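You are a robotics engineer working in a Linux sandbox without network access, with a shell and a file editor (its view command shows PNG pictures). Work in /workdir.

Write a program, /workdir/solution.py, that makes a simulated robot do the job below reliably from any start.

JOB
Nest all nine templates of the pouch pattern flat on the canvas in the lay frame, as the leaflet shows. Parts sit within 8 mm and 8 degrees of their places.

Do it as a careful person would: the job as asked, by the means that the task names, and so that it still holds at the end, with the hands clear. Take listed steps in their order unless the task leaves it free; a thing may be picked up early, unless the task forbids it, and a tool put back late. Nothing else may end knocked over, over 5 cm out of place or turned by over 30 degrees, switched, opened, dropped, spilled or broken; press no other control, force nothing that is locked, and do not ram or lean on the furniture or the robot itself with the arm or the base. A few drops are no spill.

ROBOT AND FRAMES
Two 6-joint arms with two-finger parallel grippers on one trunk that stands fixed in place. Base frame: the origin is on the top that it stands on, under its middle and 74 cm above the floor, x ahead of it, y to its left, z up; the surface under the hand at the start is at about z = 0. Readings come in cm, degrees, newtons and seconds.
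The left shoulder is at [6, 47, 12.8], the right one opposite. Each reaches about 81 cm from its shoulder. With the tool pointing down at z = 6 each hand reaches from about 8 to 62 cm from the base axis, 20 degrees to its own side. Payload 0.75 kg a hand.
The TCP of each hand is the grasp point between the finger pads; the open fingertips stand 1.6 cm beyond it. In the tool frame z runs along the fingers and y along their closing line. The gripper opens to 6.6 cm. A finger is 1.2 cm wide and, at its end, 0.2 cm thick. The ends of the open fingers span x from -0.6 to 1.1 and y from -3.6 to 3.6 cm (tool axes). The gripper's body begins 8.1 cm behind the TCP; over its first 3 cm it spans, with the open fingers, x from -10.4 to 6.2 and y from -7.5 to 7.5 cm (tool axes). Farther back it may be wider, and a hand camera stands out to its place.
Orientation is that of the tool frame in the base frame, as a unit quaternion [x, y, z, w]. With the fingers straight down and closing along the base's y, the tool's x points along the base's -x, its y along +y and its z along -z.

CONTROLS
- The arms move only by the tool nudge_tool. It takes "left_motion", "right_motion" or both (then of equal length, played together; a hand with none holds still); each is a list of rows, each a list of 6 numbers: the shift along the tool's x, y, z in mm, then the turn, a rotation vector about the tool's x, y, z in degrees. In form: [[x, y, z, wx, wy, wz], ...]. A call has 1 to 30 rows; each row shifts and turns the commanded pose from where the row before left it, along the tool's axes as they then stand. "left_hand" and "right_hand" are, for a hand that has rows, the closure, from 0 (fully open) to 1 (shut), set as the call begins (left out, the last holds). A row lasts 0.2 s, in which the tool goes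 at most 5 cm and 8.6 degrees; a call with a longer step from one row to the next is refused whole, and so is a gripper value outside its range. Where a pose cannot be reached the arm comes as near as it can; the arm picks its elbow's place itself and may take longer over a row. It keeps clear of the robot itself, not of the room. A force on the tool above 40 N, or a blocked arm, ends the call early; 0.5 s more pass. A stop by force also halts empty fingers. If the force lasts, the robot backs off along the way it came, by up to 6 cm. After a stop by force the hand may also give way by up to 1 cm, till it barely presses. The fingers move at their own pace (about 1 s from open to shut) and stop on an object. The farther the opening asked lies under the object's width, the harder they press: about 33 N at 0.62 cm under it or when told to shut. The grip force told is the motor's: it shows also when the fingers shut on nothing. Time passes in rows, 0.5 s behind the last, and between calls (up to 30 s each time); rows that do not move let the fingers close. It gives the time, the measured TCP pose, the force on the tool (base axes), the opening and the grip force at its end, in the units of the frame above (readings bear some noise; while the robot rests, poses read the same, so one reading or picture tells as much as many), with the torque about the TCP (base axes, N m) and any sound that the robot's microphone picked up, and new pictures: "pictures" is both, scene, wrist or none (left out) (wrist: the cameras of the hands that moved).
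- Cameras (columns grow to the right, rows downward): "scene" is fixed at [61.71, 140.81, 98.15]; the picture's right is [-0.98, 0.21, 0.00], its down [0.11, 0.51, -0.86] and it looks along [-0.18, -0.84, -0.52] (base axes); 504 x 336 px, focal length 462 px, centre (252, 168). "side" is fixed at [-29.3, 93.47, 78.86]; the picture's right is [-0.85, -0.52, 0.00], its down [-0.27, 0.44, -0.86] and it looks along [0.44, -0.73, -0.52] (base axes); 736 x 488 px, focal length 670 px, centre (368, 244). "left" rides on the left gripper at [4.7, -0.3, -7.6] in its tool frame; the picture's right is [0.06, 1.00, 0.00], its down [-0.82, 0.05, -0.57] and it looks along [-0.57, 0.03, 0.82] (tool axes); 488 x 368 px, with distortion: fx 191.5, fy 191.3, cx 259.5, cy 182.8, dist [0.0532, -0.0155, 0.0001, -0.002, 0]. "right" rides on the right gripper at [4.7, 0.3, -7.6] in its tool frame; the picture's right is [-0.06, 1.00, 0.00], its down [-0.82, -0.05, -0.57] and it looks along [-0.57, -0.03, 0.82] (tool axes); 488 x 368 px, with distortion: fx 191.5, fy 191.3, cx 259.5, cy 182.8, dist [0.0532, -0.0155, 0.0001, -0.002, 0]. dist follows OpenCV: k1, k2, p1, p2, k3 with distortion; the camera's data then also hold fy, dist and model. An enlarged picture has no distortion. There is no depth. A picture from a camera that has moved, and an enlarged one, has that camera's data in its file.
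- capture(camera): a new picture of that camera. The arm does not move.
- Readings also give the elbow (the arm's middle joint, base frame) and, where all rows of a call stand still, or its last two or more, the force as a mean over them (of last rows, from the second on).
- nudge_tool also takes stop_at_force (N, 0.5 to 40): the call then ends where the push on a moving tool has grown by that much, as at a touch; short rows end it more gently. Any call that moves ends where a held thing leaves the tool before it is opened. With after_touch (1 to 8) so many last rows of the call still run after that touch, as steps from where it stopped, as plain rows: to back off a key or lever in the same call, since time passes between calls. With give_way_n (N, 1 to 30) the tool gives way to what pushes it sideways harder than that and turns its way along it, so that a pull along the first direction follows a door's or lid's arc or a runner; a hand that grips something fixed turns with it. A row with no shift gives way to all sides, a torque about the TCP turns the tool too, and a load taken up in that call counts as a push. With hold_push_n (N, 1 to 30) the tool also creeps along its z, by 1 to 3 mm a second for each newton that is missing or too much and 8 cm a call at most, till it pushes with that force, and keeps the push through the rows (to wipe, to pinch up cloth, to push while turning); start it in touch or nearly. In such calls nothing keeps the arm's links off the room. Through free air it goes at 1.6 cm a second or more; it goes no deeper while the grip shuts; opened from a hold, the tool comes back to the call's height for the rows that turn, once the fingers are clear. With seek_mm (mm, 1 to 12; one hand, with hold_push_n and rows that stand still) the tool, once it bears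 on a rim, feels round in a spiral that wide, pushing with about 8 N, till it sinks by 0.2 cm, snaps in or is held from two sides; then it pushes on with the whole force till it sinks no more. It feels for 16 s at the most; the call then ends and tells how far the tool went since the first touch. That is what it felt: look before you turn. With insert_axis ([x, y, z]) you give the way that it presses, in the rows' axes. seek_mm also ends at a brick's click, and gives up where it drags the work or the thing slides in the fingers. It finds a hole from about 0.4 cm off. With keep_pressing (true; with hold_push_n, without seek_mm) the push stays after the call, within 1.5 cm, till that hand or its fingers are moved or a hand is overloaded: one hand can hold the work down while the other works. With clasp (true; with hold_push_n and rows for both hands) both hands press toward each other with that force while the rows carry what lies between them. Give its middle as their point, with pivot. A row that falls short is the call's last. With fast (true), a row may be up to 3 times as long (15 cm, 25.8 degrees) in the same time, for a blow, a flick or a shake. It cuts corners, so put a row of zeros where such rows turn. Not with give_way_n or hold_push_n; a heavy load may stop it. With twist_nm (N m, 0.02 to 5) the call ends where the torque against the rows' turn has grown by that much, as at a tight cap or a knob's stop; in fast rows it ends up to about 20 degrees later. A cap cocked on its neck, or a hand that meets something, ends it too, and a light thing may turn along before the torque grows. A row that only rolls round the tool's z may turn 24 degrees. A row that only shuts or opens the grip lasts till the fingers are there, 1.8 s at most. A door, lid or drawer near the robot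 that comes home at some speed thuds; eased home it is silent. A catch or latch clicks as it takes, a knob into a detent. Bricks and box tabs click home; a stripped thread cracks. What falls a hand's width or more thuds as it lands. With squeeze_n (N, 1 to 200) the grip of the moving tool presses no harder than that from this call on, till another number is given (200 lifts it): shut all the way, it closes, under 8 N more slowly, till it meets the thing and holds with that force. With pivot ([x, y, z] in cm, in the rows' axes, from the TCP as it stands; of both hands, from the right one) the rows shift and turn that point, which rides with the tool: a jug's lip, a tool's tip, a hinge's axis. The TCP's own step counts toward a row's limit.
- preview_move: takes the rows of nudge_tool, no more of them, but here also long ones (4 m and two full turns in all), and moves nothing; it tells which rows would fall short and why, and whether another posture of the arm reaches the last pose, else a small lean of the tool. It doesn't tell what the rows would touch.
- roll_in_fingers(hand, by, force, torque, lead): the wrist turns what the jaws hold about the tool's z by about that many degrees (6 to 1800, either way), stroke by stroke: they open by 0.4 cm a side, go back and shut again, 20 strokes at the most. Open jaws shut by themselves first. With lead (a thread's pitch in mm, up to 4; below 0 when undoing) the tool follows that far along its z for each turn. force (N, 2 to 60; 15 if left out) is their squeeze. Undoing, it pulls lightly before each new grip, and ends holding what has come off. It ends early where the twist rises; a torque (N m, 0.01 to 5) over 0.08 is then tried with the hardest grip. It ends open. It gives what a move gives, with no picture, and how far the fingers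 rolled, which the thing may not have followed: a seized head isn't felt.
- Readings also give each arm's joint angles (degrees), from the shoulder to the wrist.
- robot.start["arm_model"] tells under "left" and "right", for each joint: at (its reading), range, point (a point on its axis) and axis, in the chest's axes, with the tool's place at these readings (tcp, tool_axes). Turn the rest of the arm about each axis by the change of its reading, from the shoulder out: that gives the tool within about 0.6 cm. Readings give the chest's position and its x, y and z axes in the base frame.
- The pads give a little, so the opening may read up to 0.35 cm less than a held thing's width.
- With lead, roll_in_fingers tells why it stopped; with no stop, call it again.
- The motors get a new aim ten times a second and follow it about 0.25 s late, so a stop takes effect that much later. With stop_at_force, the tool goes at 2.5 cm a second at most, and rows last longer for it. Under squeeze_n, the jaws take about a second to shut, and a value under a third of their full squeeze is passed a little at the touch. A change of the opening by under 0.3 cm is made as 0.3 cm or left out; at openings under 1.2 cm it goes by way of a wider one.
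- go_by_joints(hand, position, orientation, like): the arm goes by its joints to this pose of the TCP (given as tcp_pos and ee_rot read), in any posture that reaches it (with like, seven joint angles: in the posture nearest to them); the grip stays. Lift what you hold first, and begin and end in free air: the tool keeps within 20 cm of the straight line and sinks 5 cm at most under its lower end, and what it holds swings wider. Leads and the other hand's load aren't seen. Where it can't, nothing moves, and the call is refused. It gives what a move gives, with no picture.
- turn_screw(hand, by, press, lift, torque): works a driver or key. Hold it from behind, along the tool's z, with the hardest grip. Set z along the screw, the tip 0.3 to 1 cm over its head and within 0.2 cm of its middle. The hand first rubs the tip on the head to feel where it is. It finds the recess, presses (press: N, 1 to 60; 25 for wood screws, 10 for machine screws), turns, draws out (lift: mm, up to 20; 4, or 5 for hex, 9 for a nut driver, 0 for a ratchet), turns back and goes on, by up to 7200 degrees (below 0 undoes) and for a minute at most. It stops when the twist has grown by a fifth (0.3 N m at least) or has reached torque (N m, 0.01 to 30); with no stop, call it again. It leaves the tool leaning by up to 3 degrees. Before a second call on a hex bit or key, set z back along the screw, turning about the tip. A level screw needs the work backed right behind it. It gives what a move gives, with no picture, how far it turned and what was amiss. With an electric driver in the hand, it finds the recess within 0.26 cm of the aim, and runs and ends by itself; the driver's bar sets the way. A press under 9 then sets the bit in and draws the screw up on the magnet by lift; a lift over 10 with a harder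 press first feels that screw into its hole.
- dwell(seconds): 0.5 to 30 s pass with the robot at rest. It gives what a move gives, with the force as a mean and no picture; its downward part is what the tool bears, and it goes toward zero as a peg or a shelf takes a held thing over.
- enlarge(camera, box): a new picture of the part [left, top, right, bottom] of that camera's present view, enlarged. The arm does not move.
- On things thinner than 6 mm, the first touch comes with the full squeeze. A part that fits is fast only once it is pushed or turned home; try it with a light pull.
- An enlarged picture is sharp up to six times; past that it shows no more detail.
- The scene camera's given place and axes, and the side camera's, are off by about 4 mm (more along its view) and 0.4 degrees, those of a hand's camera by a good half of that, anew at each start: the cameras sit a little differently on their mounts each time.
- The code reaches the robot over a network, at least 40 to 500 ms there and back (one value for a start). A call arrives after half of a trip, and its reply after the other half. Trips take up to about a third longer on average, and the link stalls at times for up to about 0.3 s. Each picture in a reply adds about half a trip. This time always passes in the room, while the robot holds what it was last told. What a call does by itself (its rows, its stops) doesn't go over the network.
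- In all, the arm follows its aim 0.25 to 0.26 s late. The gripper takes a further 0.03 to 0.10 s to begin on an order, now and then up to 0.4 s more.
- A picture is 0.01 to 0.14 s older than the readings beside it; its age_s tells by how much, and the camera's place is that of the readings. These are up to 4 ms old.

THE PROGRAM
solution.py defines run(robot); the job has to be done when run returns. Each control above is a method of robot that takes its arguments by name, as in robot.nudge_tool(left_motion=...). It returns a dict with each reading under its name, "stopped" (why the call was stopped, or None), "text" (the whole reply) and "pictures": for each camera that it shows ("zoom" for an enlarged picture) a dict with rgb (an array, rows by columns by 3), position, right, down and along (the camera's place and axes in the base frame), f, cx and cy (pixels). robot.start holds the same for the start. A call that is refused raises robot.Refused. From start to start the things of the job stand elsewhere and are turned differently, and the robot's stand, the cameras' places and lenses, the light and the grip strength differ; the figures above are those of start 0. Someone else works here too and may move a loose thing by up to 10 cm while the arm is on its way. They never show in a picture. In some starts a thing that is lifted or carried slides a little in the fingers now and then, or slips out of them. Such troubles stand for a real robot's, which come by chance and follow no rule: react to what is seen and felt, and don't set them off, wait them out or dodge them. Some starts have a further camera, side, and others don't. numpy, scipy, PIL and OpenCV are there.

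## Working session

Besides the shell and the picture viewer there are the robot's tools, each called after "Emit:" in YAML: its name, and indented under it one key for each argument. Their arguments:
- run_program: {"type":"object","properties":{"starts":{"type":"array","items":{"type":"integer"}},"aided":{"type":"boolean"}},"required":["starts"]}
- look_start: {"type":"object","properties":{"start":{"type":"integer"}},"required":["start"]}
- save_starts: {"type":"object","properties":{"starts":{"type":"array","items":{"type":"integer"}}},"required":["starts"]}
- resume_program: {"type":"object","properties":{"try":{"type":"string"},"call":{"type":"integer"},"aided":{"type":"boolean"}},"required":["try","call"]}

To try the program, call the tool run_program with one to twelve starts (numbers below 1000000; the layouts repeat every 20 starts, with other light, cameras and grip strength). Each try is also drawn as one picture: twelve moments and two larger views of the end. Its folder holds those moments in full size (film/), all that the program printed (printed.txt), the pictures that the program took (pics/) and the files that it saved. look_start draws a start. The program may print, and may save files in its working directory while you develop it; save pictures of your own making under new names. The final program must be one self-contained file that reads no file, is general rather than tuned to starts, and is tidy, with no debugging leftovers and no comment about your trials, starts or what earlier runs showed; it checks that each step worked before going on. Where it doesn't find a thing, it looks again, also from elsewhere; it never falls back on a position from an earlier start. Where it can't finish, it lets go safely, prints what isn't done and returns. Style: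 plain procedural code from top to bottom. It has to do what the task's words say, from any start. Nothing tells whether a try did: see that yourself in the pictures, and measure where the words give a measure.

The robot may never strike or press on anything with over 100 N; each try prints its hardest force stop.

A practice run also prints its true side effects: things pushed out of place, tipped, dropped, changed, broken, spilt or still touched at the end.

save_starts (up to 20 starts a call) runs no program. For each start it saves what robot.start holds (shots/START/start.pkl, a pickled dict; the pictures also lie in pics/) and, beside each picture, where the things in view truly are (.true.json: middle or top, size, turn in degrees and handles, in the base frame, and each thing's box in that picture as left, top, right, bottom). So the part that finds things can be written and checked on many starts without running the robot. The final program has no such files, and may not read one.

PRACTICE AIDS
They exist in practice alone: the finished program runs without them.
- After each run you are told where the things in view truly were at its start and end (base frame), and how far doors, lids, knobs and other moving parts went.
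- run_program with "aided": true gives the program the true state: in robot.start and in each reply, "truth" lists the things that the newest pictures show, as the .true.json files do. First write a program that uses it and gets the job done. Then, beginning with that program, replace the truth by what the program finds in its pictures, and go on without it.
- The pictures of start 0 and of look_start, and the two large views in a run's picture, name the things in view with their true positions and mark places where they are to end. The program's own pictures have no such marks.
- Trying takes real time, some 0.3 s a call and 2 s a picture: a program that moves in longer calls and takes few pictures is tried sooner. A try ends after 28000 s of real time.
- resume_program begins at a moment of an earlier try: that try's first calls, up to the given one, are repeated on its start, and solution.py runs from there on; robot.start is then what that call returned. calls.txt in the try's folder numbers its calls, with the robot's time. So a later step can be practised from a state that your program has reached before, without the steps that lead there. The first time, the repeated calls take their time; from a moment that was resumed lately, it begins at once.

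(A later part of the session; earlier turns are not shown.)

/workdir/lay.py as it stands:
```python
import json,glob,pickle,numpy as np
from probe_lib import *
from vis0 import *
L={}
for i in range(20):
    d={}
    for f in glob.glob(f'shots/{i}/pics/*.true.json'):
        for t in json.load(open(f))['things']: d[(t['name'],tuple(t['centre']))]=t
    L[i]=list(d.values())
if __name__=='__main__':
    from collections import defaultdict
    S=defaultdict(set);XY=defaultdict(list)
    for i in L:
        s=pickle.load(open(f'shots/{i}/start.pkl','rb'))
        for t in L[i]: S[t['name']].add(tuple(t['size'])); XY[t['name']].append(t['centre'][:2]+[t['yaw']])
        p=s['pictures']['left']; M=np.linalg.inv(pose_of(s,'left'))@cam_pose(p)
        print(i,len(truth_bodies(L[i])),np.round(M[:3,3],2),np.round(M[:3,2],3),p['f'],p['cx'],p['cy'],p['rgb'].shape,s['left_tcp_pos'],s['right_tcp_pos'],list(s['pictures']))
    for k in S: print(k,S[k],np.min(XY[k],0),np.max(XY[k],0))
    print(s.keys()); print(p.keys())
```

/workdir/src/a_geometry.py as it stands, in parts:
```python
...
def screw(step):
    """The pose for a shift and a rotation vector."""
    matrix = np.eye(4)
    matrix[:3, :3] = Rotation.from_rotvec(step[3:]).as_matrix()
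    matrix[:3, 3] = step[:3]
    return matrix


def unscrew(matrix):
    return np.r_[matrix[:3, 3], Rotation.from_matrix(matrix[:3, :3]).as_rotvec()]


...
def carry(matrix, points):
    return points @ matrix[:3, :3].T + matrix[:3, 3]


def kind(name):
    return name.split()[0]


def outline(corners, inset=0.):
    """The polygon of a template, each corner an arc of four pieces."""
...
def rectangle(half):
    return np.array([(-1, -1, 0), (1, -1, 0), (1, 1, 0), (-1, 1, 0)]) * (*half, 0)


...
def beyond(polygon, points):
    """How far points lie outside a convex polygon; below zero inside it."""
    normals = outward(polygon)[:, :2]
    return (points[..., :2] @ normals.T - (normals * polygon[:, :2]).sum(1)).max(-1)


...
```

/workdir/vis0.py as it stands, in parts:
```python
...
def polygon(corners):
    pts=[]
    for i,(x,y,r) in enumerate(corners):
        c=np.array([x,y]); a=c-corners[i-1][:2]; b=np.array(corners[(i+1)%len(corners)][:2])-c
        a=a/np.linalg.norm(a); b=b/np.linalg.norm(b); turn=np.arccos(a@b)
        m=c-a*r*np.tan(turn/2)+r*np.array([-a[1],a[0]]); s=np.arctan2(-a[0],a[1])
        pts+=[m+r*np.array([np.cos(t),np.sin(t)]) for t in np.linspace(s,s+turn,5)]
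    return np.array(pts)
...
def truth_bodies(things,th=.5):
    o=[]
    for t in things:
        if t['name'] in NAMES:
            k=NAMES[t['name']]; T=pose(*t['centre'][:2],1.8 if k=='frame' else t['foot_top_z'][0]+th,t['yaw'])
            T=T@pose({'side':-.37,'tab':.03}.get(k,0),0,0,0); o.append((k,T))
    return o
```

```bash
cd /workdir; cat > src/b_sight.py <<'E'


# ------------------------------------------------- what is known, and how well

# One filter holds every pose with their joint covariance. A camera's entry is
# the correction of its reading; a held template's entry is relative to its tool.
SLOT = {name: slice(6 * i, 6 * i + 6) for i, name in enumerate((*HANDS, "scene", "side", "frame", *LAY))}
pose, holder, mount, reading, opening = {}, {}, {}, {}, {}
doubt = np.zeros((6 * len(SLOT), 6 * len(SLOT)))
chance = np.random.default_rng(0)


def spread(across, height, tilt, yaw):
    """A covariance from standard deviations in cm and degrees."""
    return np.diag(np.square([across, across, height, tilt * DEG, tilt * DEG, yaw * DEG]))


def believe(name, matrix, covariance):
    pose[name] = matrix
    doubt[SLOT[name], :] = doubt[:, SLOT[name]] = 0
    doubt[SLOT[name], SLOT[name]] = covariance


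def loosen(name, covariance):
    doubt[SLOT[name], SLOT[name]] += covariance


def absorb(jacobian, weight, pull, noise):
    """Take in a measurement given as an information matrix and vector."""
    gain = doubt @ jacobian.T @ inv(np.eye(len(pull)) + weight @ (jacobian @ doubt @ jacobian.T + noise))
    change = gain @ pull
    doubt[:] -= gain @ weight @ jacobian @ doubt
    doubt[:] = (doubt + doubt.T) / 2
    for name in pose:
        pose[name] = pose[name] @ screw(change[SLOT[name]])


def tool(hand):
    return reading[hand] @ pose[hand]


def where(name):
    return tool(holder[name]) @ pose[name] if name in holder else pose[name]


def things():
    return [name for name in ("frame", *LAY) if name in pose]


# ------------------------------------------------------------------- pictures

def along(path, spacing, seam=False):
    """Rows of point, direction and seam flag. Edges are dark on their right."""
    rows = []
    for start, end in zip(path, path[1:]):
        length = norm(end - start)
        count = int(length / spacing + .2)
        rows += [(*(start + (end - start) * (i + .5) / count), *(end - start) / length, seam) for i in range(count)]
    return np.array(rows)


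def around(polygon, spacing, seam=False):
    return along(np.vstack([polygon, polygon[:1]]), spacing, seam)


def finger(side, gape):
    """A finger's contour as its camera sees it, from the back over the tip."""
    contour = np.array([(2, 30, -3.6), (1.87, 2.1, -3.6), (.72, .2, 1.62), (.72, 0, 1.62), (-.3, 0, 1.62),
                        (-2.9, .85, -5.1), (-9, 30, -7)])
    return (contour + (0, gape / 2, 0)) * (1, side, 1)


EDGES = {name: np.vstack([around(OUTLINE[name], .35), around(outline(corners, SEAM_INSET), .35, True)])
         for name, corners in CORNERS.items()}
EDGES["frame"] = np.vstack([around(rectangle(FRAME_OUTER - .05), .6), around(rectangle(FRAME_INNER + .05)[::-1], .6)])


def project(view, points):
    return view["focal"] * points[..., :2] / np.maximum(points[..., 2:], .5) + view["centre"]


def sample(image, pixels):
    grid = np.clip(pixels, -9, 9999).astype(np.float32)
    return cv2.remap(image, grid, None, cv2.INTER_LINEAR, borderValue=(np.nan,) * 3)


def placement(picture):
    matrix = np.eye(4)
    matrix[:3, :3] = Rotation.from_matrix(np.c_[picture["right"], picture["down"], picture["along"]]).as_matrix()
    matrix[:3, 3] = picture["position"]
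    return matrix


def make_view(camera, picture, told_mount, gape=None):
    """A picture ready for measuring; with gape, the fingers are blanked out."""
    rgb = cv2.GaussianBlur(picture["rgb"].astype(np.float32), (0, 0), .7)
    view = {"camera": camera, "rgb": rgb, "focal": picture["f"], "read": placement(picture) @ inv(told_mount),
            "centre": np.array([picture["cx"], picture["cy"]]) - .5}
    if gape is not None:
        mask = np.zeros(rgb.shape[:2], np.uint8)
        for side in (-1, 1):
            contour = project(view, carry(inv(mount[camera]), finger(side, gape)))
            cv2.fillPoly(mask, [np.int32(contour)], 1)
        rgb[cv2.dilate(mask, np.ones((11, 11))) > 0] = np.nan
    view["grey"] = rgb.mean(2)
    return view


def eye(view):
    return view["read"] @ pose[view["camera"]] @ mount[view["camera"]]


def seen_from(view, name):
    """A thing's pose in the camera, and how it depends on the filter's entries."""
    camera = view["camera"]
    jacobian = np.zeros((6, len(doubt)))
    jacobian[:, SLOT[name]] = np.eye(6)
    if holder.get(name) == camera:
        return inv(mount[camera]) @ pose[name], jacobian
    back = inv(where(name)) @ view["read"] @ pose[camera]
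    turn = back[:3, :3]
    jacobian[:, SLOT[camera]] = -np.block([[turn, np.cross(back[:3, 3], turn.T).T], [np.zeros((3, 3)), turn]])
    return inv(eye(view)) @ where(name), jacobian


def hidden(view, name, points):
    """Which of a thing's points, given in the camera, other things cover."""
    covered = np.zeros(len(points), bool)
    for other in things():
        back = inv(seen_from(view, other)[0])
        local, origin = carry(back, points), back[:3, 3]
        for level in (0,) if other == "frame" else (-THICKNESS, 0, .8, 1.5, KNOB_TOP):
            if other == name and level <= 0:
                continue
            share = (level - local[:, 2]) / (origin[2] - local[:, 2])
            crossing = (local + share[:, None] * (origin - local))[:, :2]
            if other == "frame":
                inside = (abs(crossing) < FRAME_OUTER).all(1) & (abs(crossing) > FRAME_INNER - .03).any(1)
            elif level > 0:
                inside = norm(crossing, axis=1) < KNOB_RADIUS + .2
            else:
                inside = beyond(OUTLINE[kind(other)], crossing) < .2
            covered |= inside & (share < 1) & (share * (origin[2] - local[:, 2]) > .2)
    return covered


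def linearise(view, edges, placed):
    """Pixels and normals of edge points, and how a small step moves them."""
    points, directions = carry(placed, edges[:, :3]), edges[:, 3:6] @ placed[:3, :3].T
    pixels = project(view, points)
    tangents = project(view, points + .01 * directions) - pixels
    normals = tangents[:, ::-1] * (-1, 1) / (norm(tangents, axis=1, keepdims=True) + 1e-9)
    slope = np.c_[normals, -(normals * points[:, :2]).sum(1) / points[:, 2]] * view["focal"] / points[:, 2:]
    slope = slope @ placed[:3, :3]
    return pixels, normals, np.c_[slope, np.cross(edges[:, :3], slope)]


def contrast(view, pixels, normals, seam, reach):
    """Along each normal: the strength of edge or seam peaks, their offsets, and whether it shows."""
    steps = np.arange(-reach - 3, reach + 4)
    grid = pixels[:, None] + steps[:, None] * normals[:, None]
    profile = np.mean([sample(view["grey"], grid + k * normals[:, None, ::-1] * (1, -1)) for k in (-2, 0, 2)], 0)
    left, middle, right = profile[:, :-4], profile[:, 2:-2], profile[:, 4:]
    response = np.where(seam[:, None], (left + right) / 2 - middle, profile[:, 1:-3] - profile[:, 3:-1])
    height = np.where(seam[:, None], 2 * (np.minimum(left, right) - middle), response) / (left + 20)
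    before, here, after = response[:, :-2], response[:, 1:-1], response[:, 2:]
    height = np.where((here >= before) & (here > after) & (height[:, 1:-1] > .012), height[:, 1:-1], 0)
    offsets = steps[3:-3] + np.nan_to_num((before - after) / np.minimum(2 * (before - 2 * here + after), -1e-6))
    return height / (height + .04), offsets, np.isfinite((before + after)[:, reach])


def match(view, edges, slack, guess, covariance):
    """Fit edges to a picture, first by trying many steps and then by least squares.

    Gives the step from the guess, its information matrix and vector, and for
    each edge point 1 if found, 0 if missing and NaN if it does not show.
    """
    seam, rows = edges[:, 6] > 0, np.arange(len(edges))
    step, prior, scale = np.zeros(6), inv(covariance), 1.
    while True:
        pixels, normals, slope = linearise(view, edges, guess @ screw(step))
        unsure = scale * np.sqrt(((slope @ covariance) * slope).sum(1))
        if np.percentile(unsure, 80) < .8:
            break
        reach = int(np.clip(3 * unsure.max(), 4, 90))
        strength = contrast(view, pixels, normals, seam, reach)[0]
        blur = max(.8, np.median(unsure) / 3)
        votes = np.max([np.roll(strength, k, 1) * np.exp(-.5 * (k / blur) ** 2)
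                        for k in range(-int(2 * blur), int(2 * blur) + 1)], 0)
        votes[:, [0, -1]] = 0
        trials = scale * chance.standard_normal((3000, 6)) @ np.linalg.cholesky(covariance).T
        trials[0] = 0
        score = votes[rows, np.clip(np.rint(trials @ slope.T).astype(int) + reach, 0, 2 * reach)].sum(1)
        step = step + trials[np.argmax(score - ((trials + step) @ prior * (trials + step)).sum(1) / 2)]
        scale *= .6
    for reach in (5, 4, 3):
        pixels, normals, slope = linearise(view, edges, guess @ screw(step))
        strength, offsets, shows = contrast(view, pixels, normals, seam, reach)
        best = np.argmax(strength * np.exp(-.5 * (np.arange(-reach, reach + 1) * 1.5 / reach) ** 2), 1)
        strength, offsets = strength[rows, best], offsets[rows, best]
        noise = np.hypot(.5, slack * norm(slope[:, :2], axis=1))
        aims = offsets + slope @ step
        design = np.c_[slope, ~seam]
        misses = offsets
        for tolerance in (reach / 2, reach / 3, .8):
            weights = strength / (1 + (misses / (2 * np.hypot(tolerance, noise - .5))) ** 2) ** 2 / noise ** 2 / 2
            # The seventh unknown is how far bright areas bleed over their edges.
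            weight, pull = design.T @ (design * weights[:, None]), design.T @ (weights * aims)
            bleed = weight[6] / (weight[6, 6] + 1 / .4 ** 2), pull[6] / (weight[6, 6] + 1 / .4 ** 2)
            weight, pull = (weight - np.outer(weight[6], bleed[0]))[:6, :6], (pull - weight[6] * bleed[1])[:6]
            step = np.linalg.solve(weight + prior, pull)
            misses = aims - design @ np.r_[step, bleed[1] - bleed[0][:6] @ step]
    found = (strength > 0) & (abs(misses) < 2.5 * noise)
    return step, weight, pull, np.where(shows, found, np.nan)


def showing(view, name):
    """The edge points of a thing that should show, with the slack (cm) of each."""
    placed = seen_from(view, name)[0]
    edges = EDGES[kind(name)].copy()
    sight = inv(placed)[:3, 3] - edges[:, :3]
    facing = (sight * np.cross(edges[:, 3:6], (0, 0, 1))).sum(1) / sight[:, 2]
    # Where a template's side shows, the edge lies somewhere between its top and foot.
    flank = (facing > 0) & (edges[:, 6] == 0) & (name != "frame")
    edges[flank, 2] = -THICKNESS / 2
    points = carry(placed, edges[:, :3])
    sharpness = view["focal"] / np.maximum(points[:, 2], .5) * sight[:, 2] / norm(sight, axis=1)
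    keep = (points[:, 2] > 3) & (sight[:, 2] > .35 * norm(sight, axis=1))
    keep &= sharpness > np.where(edges[:, 6] > 0, 12, 2 if name == "frame" else 4)
    keep &= np.isfinite(sample(view["grey"], project(view, points)[None])[0])
    if keep.any():
        keep &= ~hidden(view, name, points)
    return edges[keep], np.where(flank, facing * THICKNESS / 2.5, .01)[keep]


def measure(view, name, least=.6):
    """Update the filter from a thing's edges. True if found, False if missing, None if out of view."""
    edges, slack = showing(view, name)
    if len(edges) < 12:
        return None
    guess, jacobian = seen_from(view, name)
    noise = spread(.012, .02, .08, .04)
    step, weight, pull, found = match(view, edges, slack, guess, jacobian @ doubt @ jacobian.T + noise)
    if np.isfinite(found).sum() < 12:
        return None
    if np.nanmean(found) < least:
        return False
    absorb(jacobian, weight, pull, noise)
    return True
E
cat > dev.py <<'E'
import pickle,glob,time,sys
for f in sorted(glob.glob('/workdir/src/[ab]_*.py')): exec(open(f).read())
import lay,vis0
TOLD={}
for h,s in (('left',1),('right',-1)):
    M=np.eye(4); M[:3,:3]=Rotation.from_matrix(np.array([[.06*s,-.8168,-.5738],[.9982,.0491*s,.0345*s],[0,-.5748,.8183]])).as_matrix(); M[:3,3]=4.7,-.3*s,-7.6; TOLD[h]=M
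TOLD['scene']=TOLD['side']=np.eye(4)
def reset():
    pose.clear();holder.clear();doubt[:]=0
    for h in HANDS: believe(h,np.eye(4),spread(.6,.6,3,3)); mount[h]=TOLD[h].copy()
    for h in ('scene','side'): believe(h,np.eye(4),spread(.4,.6,.4,.4)); mount[h]=np.eye(4)
def truth(i):
    o={};n=0
    for k,T in vis0.truth_bodies(lay.L[i%20],.4):
        if k=='side': n+=1;k=f'side {n}'
        o[k]=T
    return o
def pics(run):
    return {e[1]:e[2] for e in pickle.load(open(run+'/log.pkl','rb')) if e[0]=='pic'}
def overlay(view,rgb,S=2,names=None):
    im=cv2.resize(np.ascontiguousarray(rgb[:,:,::-1]),None,fx=S,fy=S,interpolation=cv2.INTER_CUBIC)
    m=cv2.resize(np.isnan(view['grey']).astype(np.uint8),None,fx=S,fy=S,interpolation=cv2.INTER_NEAREST)
    im[m>0]=im[m>0]//2+np.uint8([40,0,40])
    for n in names or things():
        e,sl=showing(view,n)
        if len(e)==0: continue
        px,nr,slope=linearise(view,e,seen_from(view,n)[0]); st,off,sh=contrast(view,px,nr,e[:,6]>0,2)
        for a,s_,h in zip(px,st.max(1),sh):
            cv2.circle(im,tuple(int(v) for v in (a+.5)*S*8-4),8,(0,200,0) if s_>0 else (0,0,255) if h else (255,0,255),-1,cv2.LINE_AA,3)
    return im
def grid(ims,cols,f):
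    H=max(i.shape[0] for i in ims);W=max(i.shape[1] for i in ims)
    ims=[cv2.copyMakeBorder(i,0,H-i.shape[0],0,W-i.shape[1],0) for i in ims]
    while len(ims)%cols: ims.append(ims[0]*0)
    cv2.imwrite(f,np.vstack([np.hstack(ims[r:r+cols]) for r in range(0,len(ims),cols)]))
np.set_printoptions(precision=2,suppress=True,linewidth=200)
def nice(T):
    v=unscrew(T); return np.r_[v[:3],v[3:]/DEG]
E
cat > t7.py <<'E'
exec(open('dev.py').read())
# fingers
D={h:[] for h in HANDS}; RES=[]
def fedges():
    out=[]
    for s in (-1,1):
        c=finger(s,6.6); path=np.array([c[2]+(c[1]-c[2])*.4,c[2],c[3],c[4],c[4]+(c[5]-c[4])*.35])
        out.append(along(path[::s],.1))
    return np.vstack(out)
ims=[]
for r in sorted(glob.glob('runs/007_*')):
    P=pics(r); reset()
    for h in HANDS:
        for nm in ('_fing','_b1'):
            v=make_view(h,P[h+nm],TOLD[h]); e=fedges()
            st,w,pl,f=match(v,e,np.full(len(e),.01),inv(TOLD[h]),spread(.3,.4,.02,.02))
            print(r,h,nm,st[:3],np.nanmean(f).round(2))
            if nm=='_fing': D[h].append(st[:3])
            px,nr,sl=linearise(v,e,inv(TOLD[h])@screw(st)); s_,o,sh=contrast(v,px,nr,e[:,6]>0,5)
            b=s_.argmax(1); RES.append(np.where(s_.max(1)>0,o[np.arange(len(e)),b]/norm(sl[:,:3],axis=1),np.nan))
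for h in HANDS: print(h,np.mean(D[h],0),np.std(D[h],0))
print(np.c_[e[:,:3],np.nanmedian(RES,0)][::3])
E
python t7.py
```

```text
runs/007_start1 left _fing [ 0.16 -0.72  0.25] 0.25
runs/007_start1 left _b1 [-0.17  0.21 -0.34] 0.34
runs/007_start1 right _fing [ 0.35 -0.34  0.17] 0.44
runs/007_start1 right _b1 [0.2  0.41 0.34] 0.32
runs/007_start10 left _fing [-0.06  0.18  0.02] 0.5
runs/007_start10 left _b1 [ 0.39 -0.66  0.47] 0.42
runs/007_start10 right _fing [-0.57 -0.25  0.27] 0.45
runs/007_start10 right _b1 [0.3  0.32 0.1 ] 0.29
runs/007_start12 left _fing [-0.66 -0.81  0.48] 0.44
runs/007_start12 left _b1 [ 0.02 -0.3  -0.28] 0.45
runs/007_start12 right _fing [-0.48 -0.41 -0.31] 0.6
runs/007_start12 right _b1 [ 0.32 -0.19  0.62] 0.43
runs/007_start13 left _fing [0.1  0.22 0.74] 0.43
runs/007_start13 left _b1 [-0.5  -0.04 -0.1 ] 0.36
runs/007_start13 right _fing [-0.34 -0.69  0.73] 0.38
runs/007_start13 right _b1 [-0.42  0.31  0.15] 0.5
runs/007_start15 left _fing [-0.04 -0.62  0.37] 0.34
runs/007_start15 left _b1 [-0.43  0.95  0.13] 0.28
runs/007_start15 right _fing [-0.32 -0.12 -0.4 ] 0.57
runs/007_start15 right _b1 [-0.44  0.6  -0.3 ] 0.62
runs/007_start16 left _fing [-0.22  0.04  0.24] 0.18
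runs/007_start16 left _b1 [ 0.1  -0.06  0.95] 0.46
runs/007_start16 right _fing [-0.19 -0.63 -0.01] 0.33
runs/007_start16 right _b1 [ 0.32  0.66 -0.26] 0.21
runs/007_start18 left _fing [ 0.1  -0.44 -0.42] 0.32
runs/007_start18 left _b1 [-0.18 -0.79  0.61] 0.14
runs/007_start18 right _fing [-0.13  0.32 -0.4 ] 0.31
runs/007_start18 right _b1 [-0.03 -0.39  0.1 ] 0.38
runs/007_start19 left _fing [-0.  -0.5 -0.3] 0.41
runs/007_start19 left _b1 [ 0.23  0.35 -0.52] 0.51
runs/007_start19 right _fing [-0.63 -0.33 -0.01] 0.46
runs/007_start19 right _b1 [ 0.56  0.69 -0.31] 0.53
runs/007_start2 left _fing [-0.14 -0.4  -0.29] 0.42
runs/007_start2 left _b1 [-0.22 -0.53 -0.99] 0.42
runs/007_start2 right _fing [-0.44  0.44  1.05] 0.53
runs/007_start2 right _b1 [ 0.73  0.36 -0.47] 0.57
runs/007_start3 left _fing [-0.09 -0.72  0.37] 0.33
runs/007_start3 left _b1 [0.25 0.37 0.49] 0.42
runs/007_start3 right _fing [ 0.55 -0.2   0.23] 0.46
runs/007_start3 right _b1 [-0.06 -0.57 -0.16] 0.48
runs/007_start5 left _fing [-0.19  0.15 -0.25] 0.44
runs/007_start5 left _b1 [-0.21 -0.06 -0.12] 0.4
runs/007_start5 right _fing [0.13 0.04 0.01] 0.53
runs/007_start5 right _b1 [ 0.17 -0.13  0.39] 0.31
runs/007_start8 left _fing [-0.39 -0.78 -0.07] 0.52
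runs/007_start8 left _b1 [ 0.33 -0.49 -0.32] 0.38
runs/007_start8 right _fing [ 0.55 -0.39 -0.18] 0.29
runs/007_start8 right _b1 [0.35 0.49 0.16] 0.34
left [-0.12 -0.37  0.1 ] [0.22 0.39 0.35]
right [-0.13 -0.21  0.1 ] [0.41 0.33 0.42]
[[-1.19 -3.59 -0.68  0.  ]
 [-1.08 -3.56 -0.4   0.  ]
 [-0.97 -3.52 -0.12 -0.  ]
 [-0.86 -3.48  0.16  0.  ]
 [-0.76 -3.45  0.44  0.  ]
 [-0.65 -3.41  0.73  0.  ]
 [-0.54 -3.38  1.01  0.  ]
 [-0.43 -3.34  1.29 -0.01]
 [-0.32 -3.31  1.57  0.01]
 [-0.04 -3.3   1.62  0.01]
 [ 0.26 -3.3   1.62 -0.  ]
 [ 0.57 -3.3   1.62  0.  ]
 [ 0.72 -3.45  1.62  0.01]
 [ 0.77 -3.59  1.38 -0.  ]
 [ 0.83 -3.69  1.1   0.02]
 [ 0.9  -3.79  0.81  0.02]
 [ 0.96 -3.9   0.53  0.  ]
 [ 1.02 -4.    0.24 -0.01]
 [ 1.09 -4.1  -0.04 -0.01]
 [ 1.15 -4.21 -0.33 -0.01]
 [ 1.15  4.21 -0.33  0.01]
 [ 1.09  4.1  -0.04 -0.01]
 [ 1.02  4.    0.24  0.  ]
 [ 0.96  3.9   0.53 -0.01]
 [ 0.9   3.79  0.81 -0.01]
 [ 0.83  3.69  1.1   0.01]
 [ 0.77  3.59  1.38 -0.  ]
 [ 0.72  3.45  1.62  0.  ]
 [ 0.57  3.3   1.62  0.  ]
 [ 0.26  3.3   1.62  0.  ]
 [-0.05  3.3   1.62 -0.  ]
 [-0.32  3.31  1.57  0.02]
 [-0.43  3.34  1.29 -0.01]
 [-0.54  3.38  1.01  0.01]
 [-0.65  3.41  0.73 -0.01]
 [-0.75  3.45  0.44  0.02]
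 [-0.86  3.48  0.16 -0.  ]
 [-0.97  3.52 -0.12  0.01]
 [-1.08  3.56 -0.4   0.01]
 [-1.19  3.59 -0.68 -0.  ]]
```

```bash
cd /workdir; sed -i 's/path\[::s\]/path[::-s]/' t7.py; python t7.py | cut -c6- | paste - - | head -70
```

```text
007_start1 left _fing [ 0.35  0.08 -0.16] 1.0	007_start1 left _b1 [ 0.35  0.08 -0.16] 1.0
007_start1 right _fing [-0.25  0.03  0.67] 0.99	007_start1 right _b1 [-0.24  0.03  0.66] 1.0
007_start10 left _fing [-0.06  0.1  -0.26] 0.99	007_start10 left _b1 [-0.06  0.1  -0.26] 1.0
007_start10 right _fing [-0.08 -0.15  0.23] 1.0	007_start10 right _b1 [-0.07 -0.15  0.23] 1.0
007_start12 left _fing [-0.1   0.21  0.21] 1.0	007_start12 left _b1 [-0.09  0.21  0.19] 0.99
007_start12 right _fing [0.13 0.03 0.09] 0.99	007_start12 right _b1 [0.13 0.03 0.09] 1.0
007_start13 left _fing [ 0.23 -0.06 -0.18] 1.0	007_start13 left _b1 [ 0.23 -0.06 -0.18] 0.99
007_start13 right _fing [ 0.27  0.01 -0.45] 1.0	007_start13 right _b1 [ 0.28  0.01 -0.45] 1.0
007_start15 left _fing [-0.03  0.07  0.15] 1.0	007_start15 left _b1 [-0.03  0.07  0.15] 1.0
007_start15 right _fing [0.06 0.17 0.04] 1.0	007_start15 right _b1 [0.06 0.17 0.04] 1.0
007_start16 left _fing [ 0.19 -0.06  0.38] 1.0	007_start16 left _b1 [ 0.19 -0.06  0.37] 1.0
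007_start16 right _fing [-0.02  0.14  0.07] 1.0	007_start16 right _b1 [-0.02  0.14  0.07] 1.0
007_start18 left _fing [ 0.08  0.13 -0.13] 1.0	007_start18 left _b1 [ 0.08  0.13 -0.14] 0.98
007_start18 right _fing [-0.26 -0.16  0.06] 1.0	007_start18 right _b1 [-0.25 -0.16  0.05] 1.0
007_start19 left _fing [-0.13  0.03  0.02] 1.0	007_start19 left _b1 [-0.13  0.04  0.02] 0.99
007_start19 right _fing [ 0.17  0.18 -0.21] 1.0	007_start19 right _b1 [ 0.17  0.18 -0.22] 1.0
007_start2 left _fing [-0.11  0.19  0.23] 1.0	007_start2 left _b1 [-0.12  0.18  0.22] 1.0
007_start2 right _fing [ 0.16 -0.02 -0.2 ] 1.0	007_start2 right _b1 [ 0.16 -0.03 -0.21] 1.0
007_start3 left _fing [-0.08 -0.01 -0.08] 1.0	007_start3 left _b1 [-0.09 -0.01 -0.08] 1.0
007_start3 right _fing [-0.01  0.15  0.03] 0.98	007_start3 right _b1 [0.   0.15 0.03] 1.0
007_start5 left _fing [ 0.15 -0.09  0.37] 1.0	007_start5 left _b1 [ 0.15 -0.09  0.36] 1.0
007_start5 right _fing [ 0.11 -0.02 -0.04] 1.0	007_start5 right _b1 [ 0.12 -0.02 -0.04] 1.0
007_start8 left _fing [0.21 0.13 0.31] 1.0	007_start8 left _b1 [0.21 0.13 0.31] 0.99
007_start8 right _fing [-0.09  0.08  0.19] 1.0	007_start8 right _b1 [-0.1   0.08  0.27] 1.0
[0.06 0.06 0.07] [0.16 0.09 0.22]	 [0.02 0.04 0.04] [0.16 0.11 0.26]
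17 -4.24 -0.42  0.  ]	11 -4.14 -0.14 -0.  ]
04 -4.04  0.15 -0.  ]	98 -3.93  0.43 -0.  ]
92 -3.83  0.72 -0.  ]	86 -3.72  1.   -0.  ]
79 -3.62  1.29 -0.  ]	73 -3.52  1.57 -0.  ]
67 -3.3   1.62  0.  ]	36 -3.3   1.62 -0.  ]
06 -3.3   1.62 -0.  ]	25 -3.3   1.62  0.  ]
39 -3.33  1.38  0.01]	5  -3.37  1.1   0.01]
61 -3.4   0.82  0.  ]	72 -3.44  0.54  0.  ]
83 -3.47  0.26 -0.  ]	94 -3.51 -0.03 -0.  ]
05 -3.54 -0.31 -0.01]	16 -3.58 -0.59 -0.01]
16  3.58 -0.59 -0.01]	05  3.54 -0.31 -0.01]
94  3.51 -0.03 -0.01]	83  3.47  0.26 -0.  ]
72  3.44  0.54  0.  ]	61  3.4   0.82  0.  ]
5   3.37  1.1   0.01]	39  3.33  1.38  0.01]
25  3.3   1.62  0.  ]	06  3.3   1.62  0.  ]
36  3.3   1.62  0.  ]	67  3.3   1.62  0.  ]
73  3.52  1.57  0.  ]	79  3.62  1.29  0.  ]
86  3.72  1.    0.  ]	92  3.83  0.72  0.  ]
98  3.93  0.43  0.  ]	04  4.04  0.15  0.  ]
11  4.14 -0.14  0.  ]	17  4.24 -0.42  0.  ]]
```

```bash
cd /workdir; cat >> src/b_sight.py <<'E'


def fit_mount(view):
    """Set where a hand's camera sits relative to its open fingers; True if they were found."""
    hand, edges = view["camera"], []
    for side in (-1, 1):
        back, outer, upper, lower, heel = finger(side, opening[hand])[1:6]
        tip = np.array([outer + .4 * (back - outer), outer, upper, lower, lower + .35 * (heel - lower)])
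        edges.extend(along(tip[::-side], .1))
    step, _, _, found = match(view, np.array(edges), .01, inv(mount[hand]), spread(.3, .4, .02, .02))
    if np.nansum(found) < .8 * len(edges):
        return False
    mount[hand] = inv(screw(step)) @ mount[hand]
    return True
E
cat > t8.py <<'E'
exec(open('dev.py').read())
ims=[];COL=[]
for r in sorted(glob.glob('runs/007_*')):
    i=int(r.split('start')[1]); P=pics(r); reset(); TR=truth(i); t0=time.time()
    for n,T in TR.items(): believe(n,T,spread(.05,.01,.03,.3))
    out=[]
    for h in HANDS:
        opening[h]=6.6; assert fit_mount(make_view(h,P[h+'_fing'],TOLD[h]))
        for nm in ('_fr','_b1','_b0','_fing'):
            if nm in('_b1','_b0'): loosen(h,spread(.15,.15,.5,.5))
            v=make_view(h,P[h+nm],TOLD[h],6.6); res=''
            for n in sorted(things(),key=lambda n:-len(showing(v,n)[0])):
                m=measure(v,n)
                if m is not None: res+=n[:2]+('+' if m else '-')
                if m and n!='frame':
                    M=seen_from(v,n)[0]; a=np.linspace(0,6.28,8,endpoint=False)
                    k=np.nanmean(sample(v['rgb'],project(v,carry(M,np.c_[.4*np.cos(a),.4*np.sin(a),a*0+2.3]))[None])[0],0)
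                    pl=np.nanmedian(sample(v['rgb'],project(v,carry(M,OUTLINE[kind(n)]*.8))[None])[0],0)
                    COL.append((kind(n),k,pl))
            out.append(res); 
            if i in(1,15,16): ims.append(overlay(v,P[h+nm]['rgb'],1))
        out.append(str(nice(pose[h])))
    print(i,round(time.time()-t0,1),*out)
grid(ims,4,'tmp/m.png'); pickle.dump(COL,open('tmp/col.pkl','wb'))
E
python t8.py 2>&1 | grep -v -i warn | tail -30
```

```text
Traceback (most recent call last):
  File "/workdir/t8.py", line 8, in <module>
    opening[h]=6.6; assert fit_mount(make_view(h,P[h+'_fing'],TOLD[h]))
                           ~~~~~~~~~^^^^^^^^^^^^^^^^^^^^^^^^^^^^^^^^^^^
AssertionError
```

View /workdir/tmp/m.png

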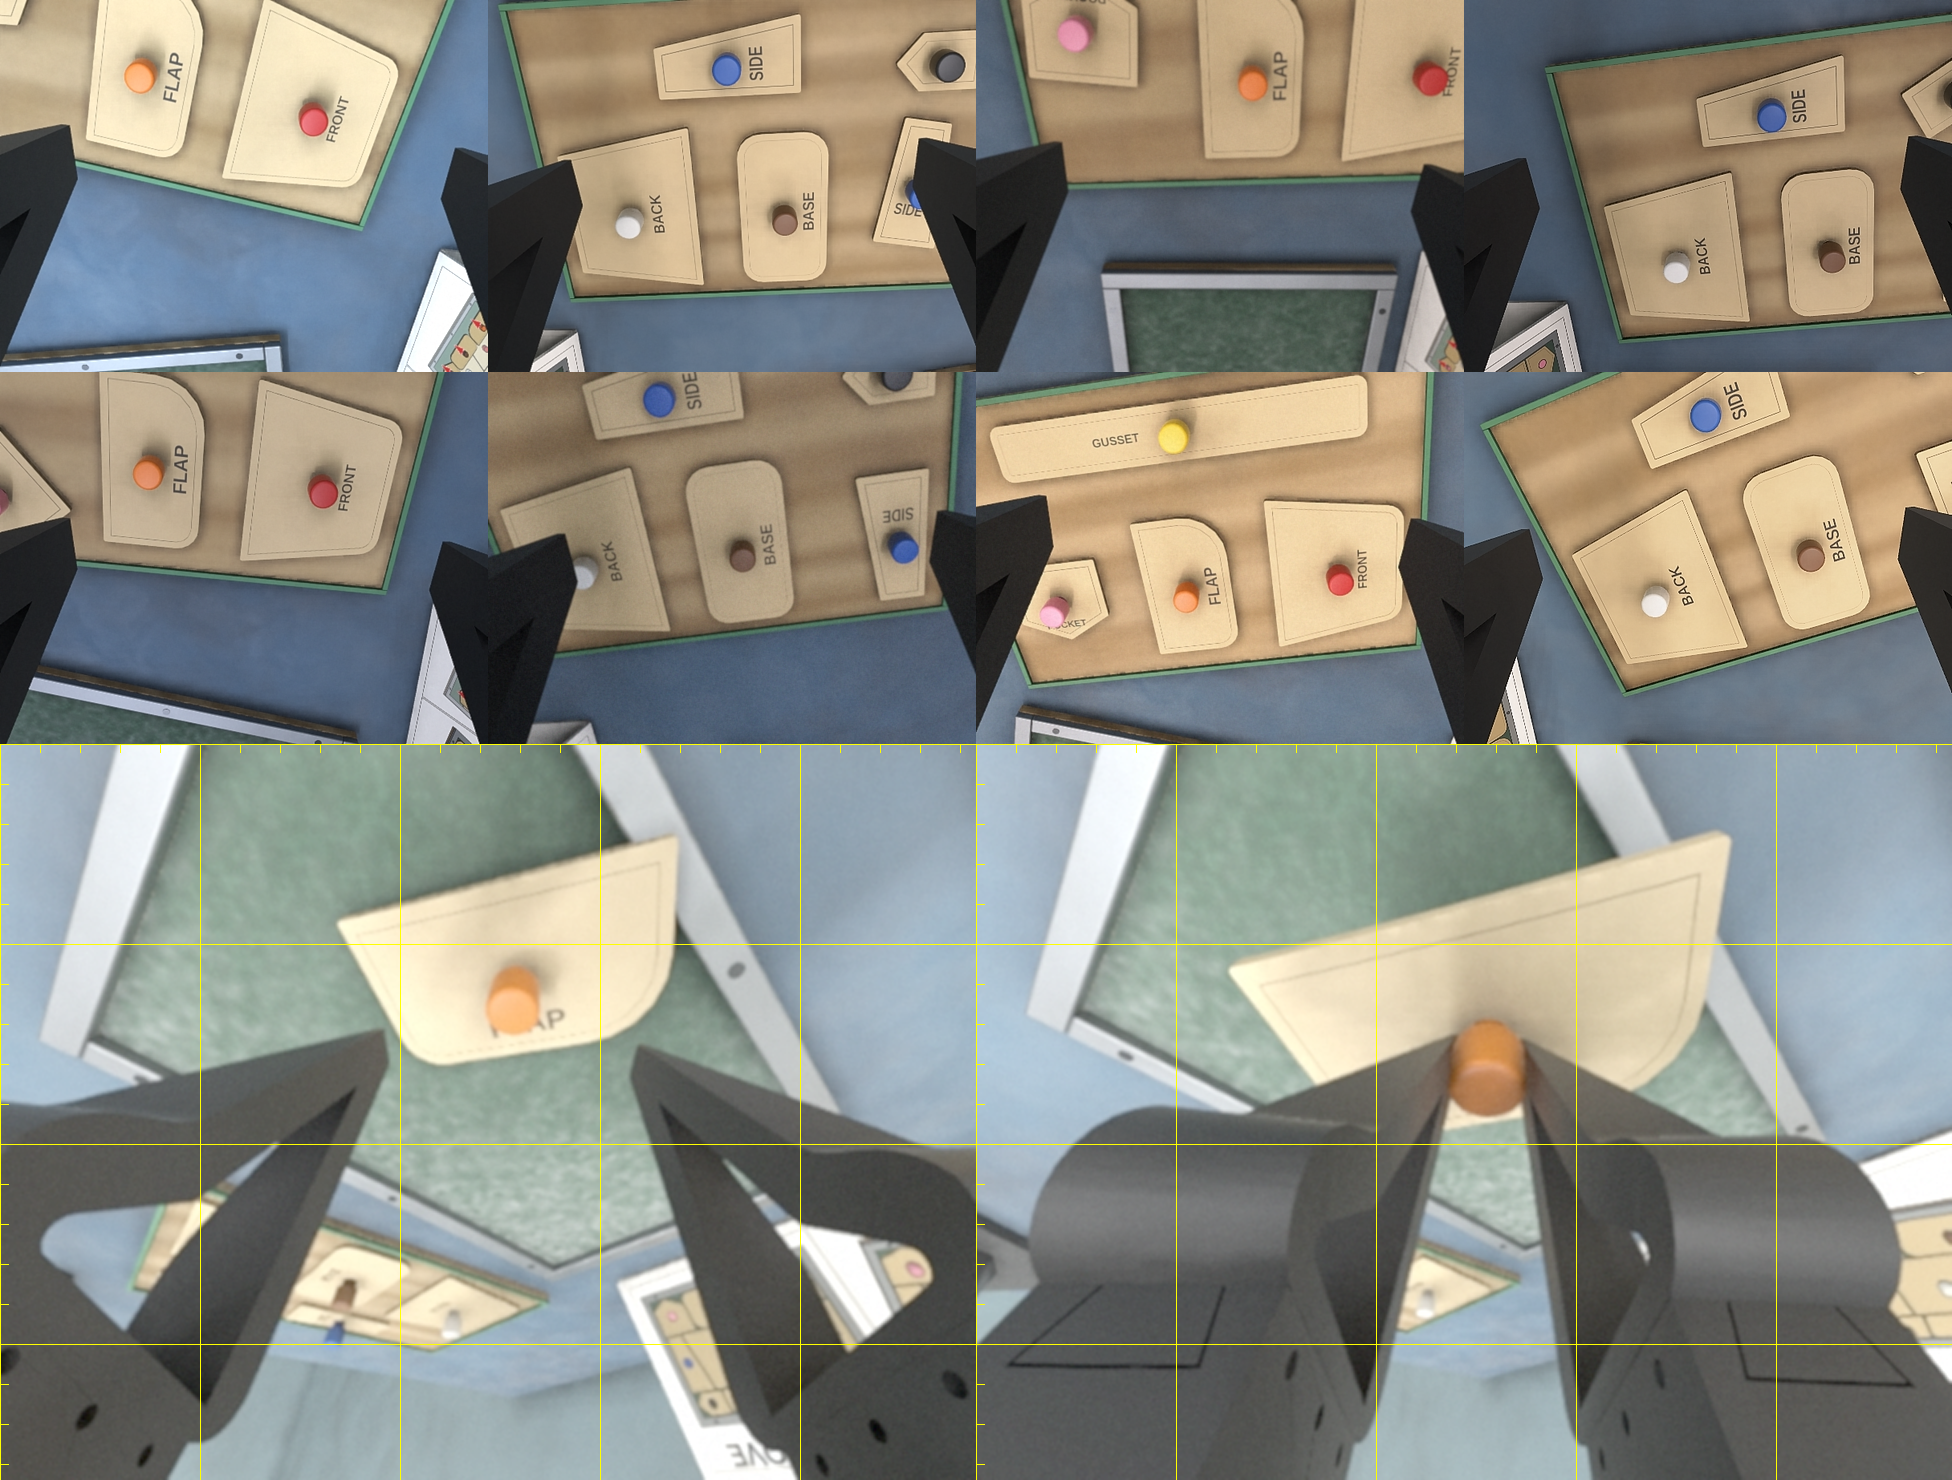

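```bash
cd /workdir; sed -i "s/P\[h+'_fing'\],TOLD\[h\]))/P[h+'_b1'],TOLD[h]))/" t8.py; python t8.py 2>&1 | grep -v -i warn | tail -30
```

```text
  k=np.nanmean(sample(v['rgb'],project(v,carry(M,np.c_[.4*np.cos(a),.4*np.sin(a),a*0+2.3]))[None])[0],0)
  pl=np.nanmedian(sample(v['rgb'],project(v,carry(M,OUTLINE[kind(n)]*.8))[None])[0],0)
1 0.9 fr+ fr+fa+fl+ gu+fa+fr+fl+po+ fa+fl+fr+ [ 0.17  0.13  0.2  -0.2  -0.47 -2.79] fr+ bo+fr+so+si+si+ta+ bo+so+si+si+ta+fr+ si+bo+so+si+ta+ [ 0.3  -0.07  0.06  0.75  0.9  -1.68]
10 0.7 fr+ fr+fa+fl+po+gu+ gu+fa+fl+po+fr+ gu+fl+fa+po+ [0.51 0.09 0.13 2.43 1.05 2.29] fr+ fr+bo+so+si+ fr+bo+so+si+si+ta+ bo+so+fr+si+si+ta+ [-0.06  0.08  0.03 -0.08 -2.51 -2.63]
12 0.7 fr+ fr+fa+fl+po+ gu+fa+fr+fl+po+ fa+fl+fr+po+ [ 0.37  0.24 -0.08 -1.95  3.95  2.99] fr+ fr+bo+so+si+si+ bo+so+si+fr+ta+si+ bo+so+si+fr+ta+ [ 0.36  0.05  0.06 -1.13 -0.5  -0.21]
13 0.7 fr+ fr+fa+fl+po+ gu+fa+fl+fr+po+ fa+fl+gu+po+fr+ [ 0.19 -0.01  0.18 -0.59 -0.44  3.19] fr+ fr+si+bo+so+ bo+so+fr+si+si+ta+ so+si+bo+ta+fr+ [ 0.3  -0.12 -0.07  1.13  2.8  -2.38]
15 0.8 fr+ fr+fa+gu+fl+po+ gu+fl+fa+po+ gu+fl+po+fa+ [ 0.41 -0.    0.22 -1.46  2.81 -1.21] fr+ fr+bo+so+si+ fr+bo+so+si+si+ta+ bo+fr+so+si+ [ 0.07  0.16 -0.07 -0.37 -1.98  0.88]
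16 0.8 fr+ fr+fa+po+fl+ gu+fa+fl+fr+po+ fl+fa+po+fr+ [-0.03  0.12  0.08 -0.7  -1.97  0.59] fr+ fr+bo+so+si+si+ bo+so+si+fr+ta+si+ bo+so+si+ [ 0.32  0.1   0.05 -0.04 -0.63  1.67]
18 0.6 fr+ fr+fa+fl+po+ gu+fa+fl+fr+po+ gu+fa+fl+po+fr+ [ 0.46  0.06 -0.02 -2.58  3.73  2.72] fr+ fr+bo+so+si+ bo+so+si+fr+ta+si+ bo+so+si+si+ta+fr+ [ 0.14 -0.14 -0.06  2.05  1.66  0.04]
19 0.6 fr+ fr+fa+fl+po+ gu+fa+fr+fl+po+ fa+fl+fr+po+ [ 0.26  0.06  0.09 -1.46  0.63  2.23] fr+ bo+fr+so+si+si+ta+ bo+si+so+ta+ bo+si+so+ [ 0.62 -0.23  0.04 -1.42  1.66 -1.03]
2 0.6 fr+ fr+fa+fl+po+ fr+gu+fa+fl+po+ fr+fl+fa+po+ [ 0.05 -0.03  0.09 -1.45 -2.07  3.62] fr+ fr+bo+so+si+si+ta+ bo+fr+so+si+ta+ bo+si+so+ta+ [ 0.09 -0.2   0.12  2.71  0.6  -0.57]
3 0.6 fr+ fr+fa+fl+po+ gu+fa+fr+fl+po+ fa+fl+fr+po+ [ 0.15  0.09  0.16 -1.76 -0.21  2.81] fr+ fr+bo+so+si+ bo+so+si+si+ta+ so+bo+si+si+ta+ [ 0.02  0.08 -0.03 -0.07 -1.69  0.01]
5 0.7 fr+ fr+fa+fl+gu+po+ gu+fl+fa+fr+po+ gu+fa+fl+po+fr+ [ 0.22 -0.08  0.11  0.98 -0.33 -0.58] fr+ fr+bo+so+si+ bo+so+si+fr+si+ta+ bo+so+si+si+ [ 0.56 -0.12  0.03  2.53  1.65  0.99]
8 0.6 fr+ fr+gu+fa+fl+po+ gu+fa+fl+fr+ gu+fa+fl+ [ 0.02 -0.13  0.14  0.19 -3.5  -1.95] fr+ fr+bo+so+si+ fr+bo+so+si+si+ta+ bo+fr+so+si+ [ 0.07 -0.16 -0.11  2.55  2.7   0.59]
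```

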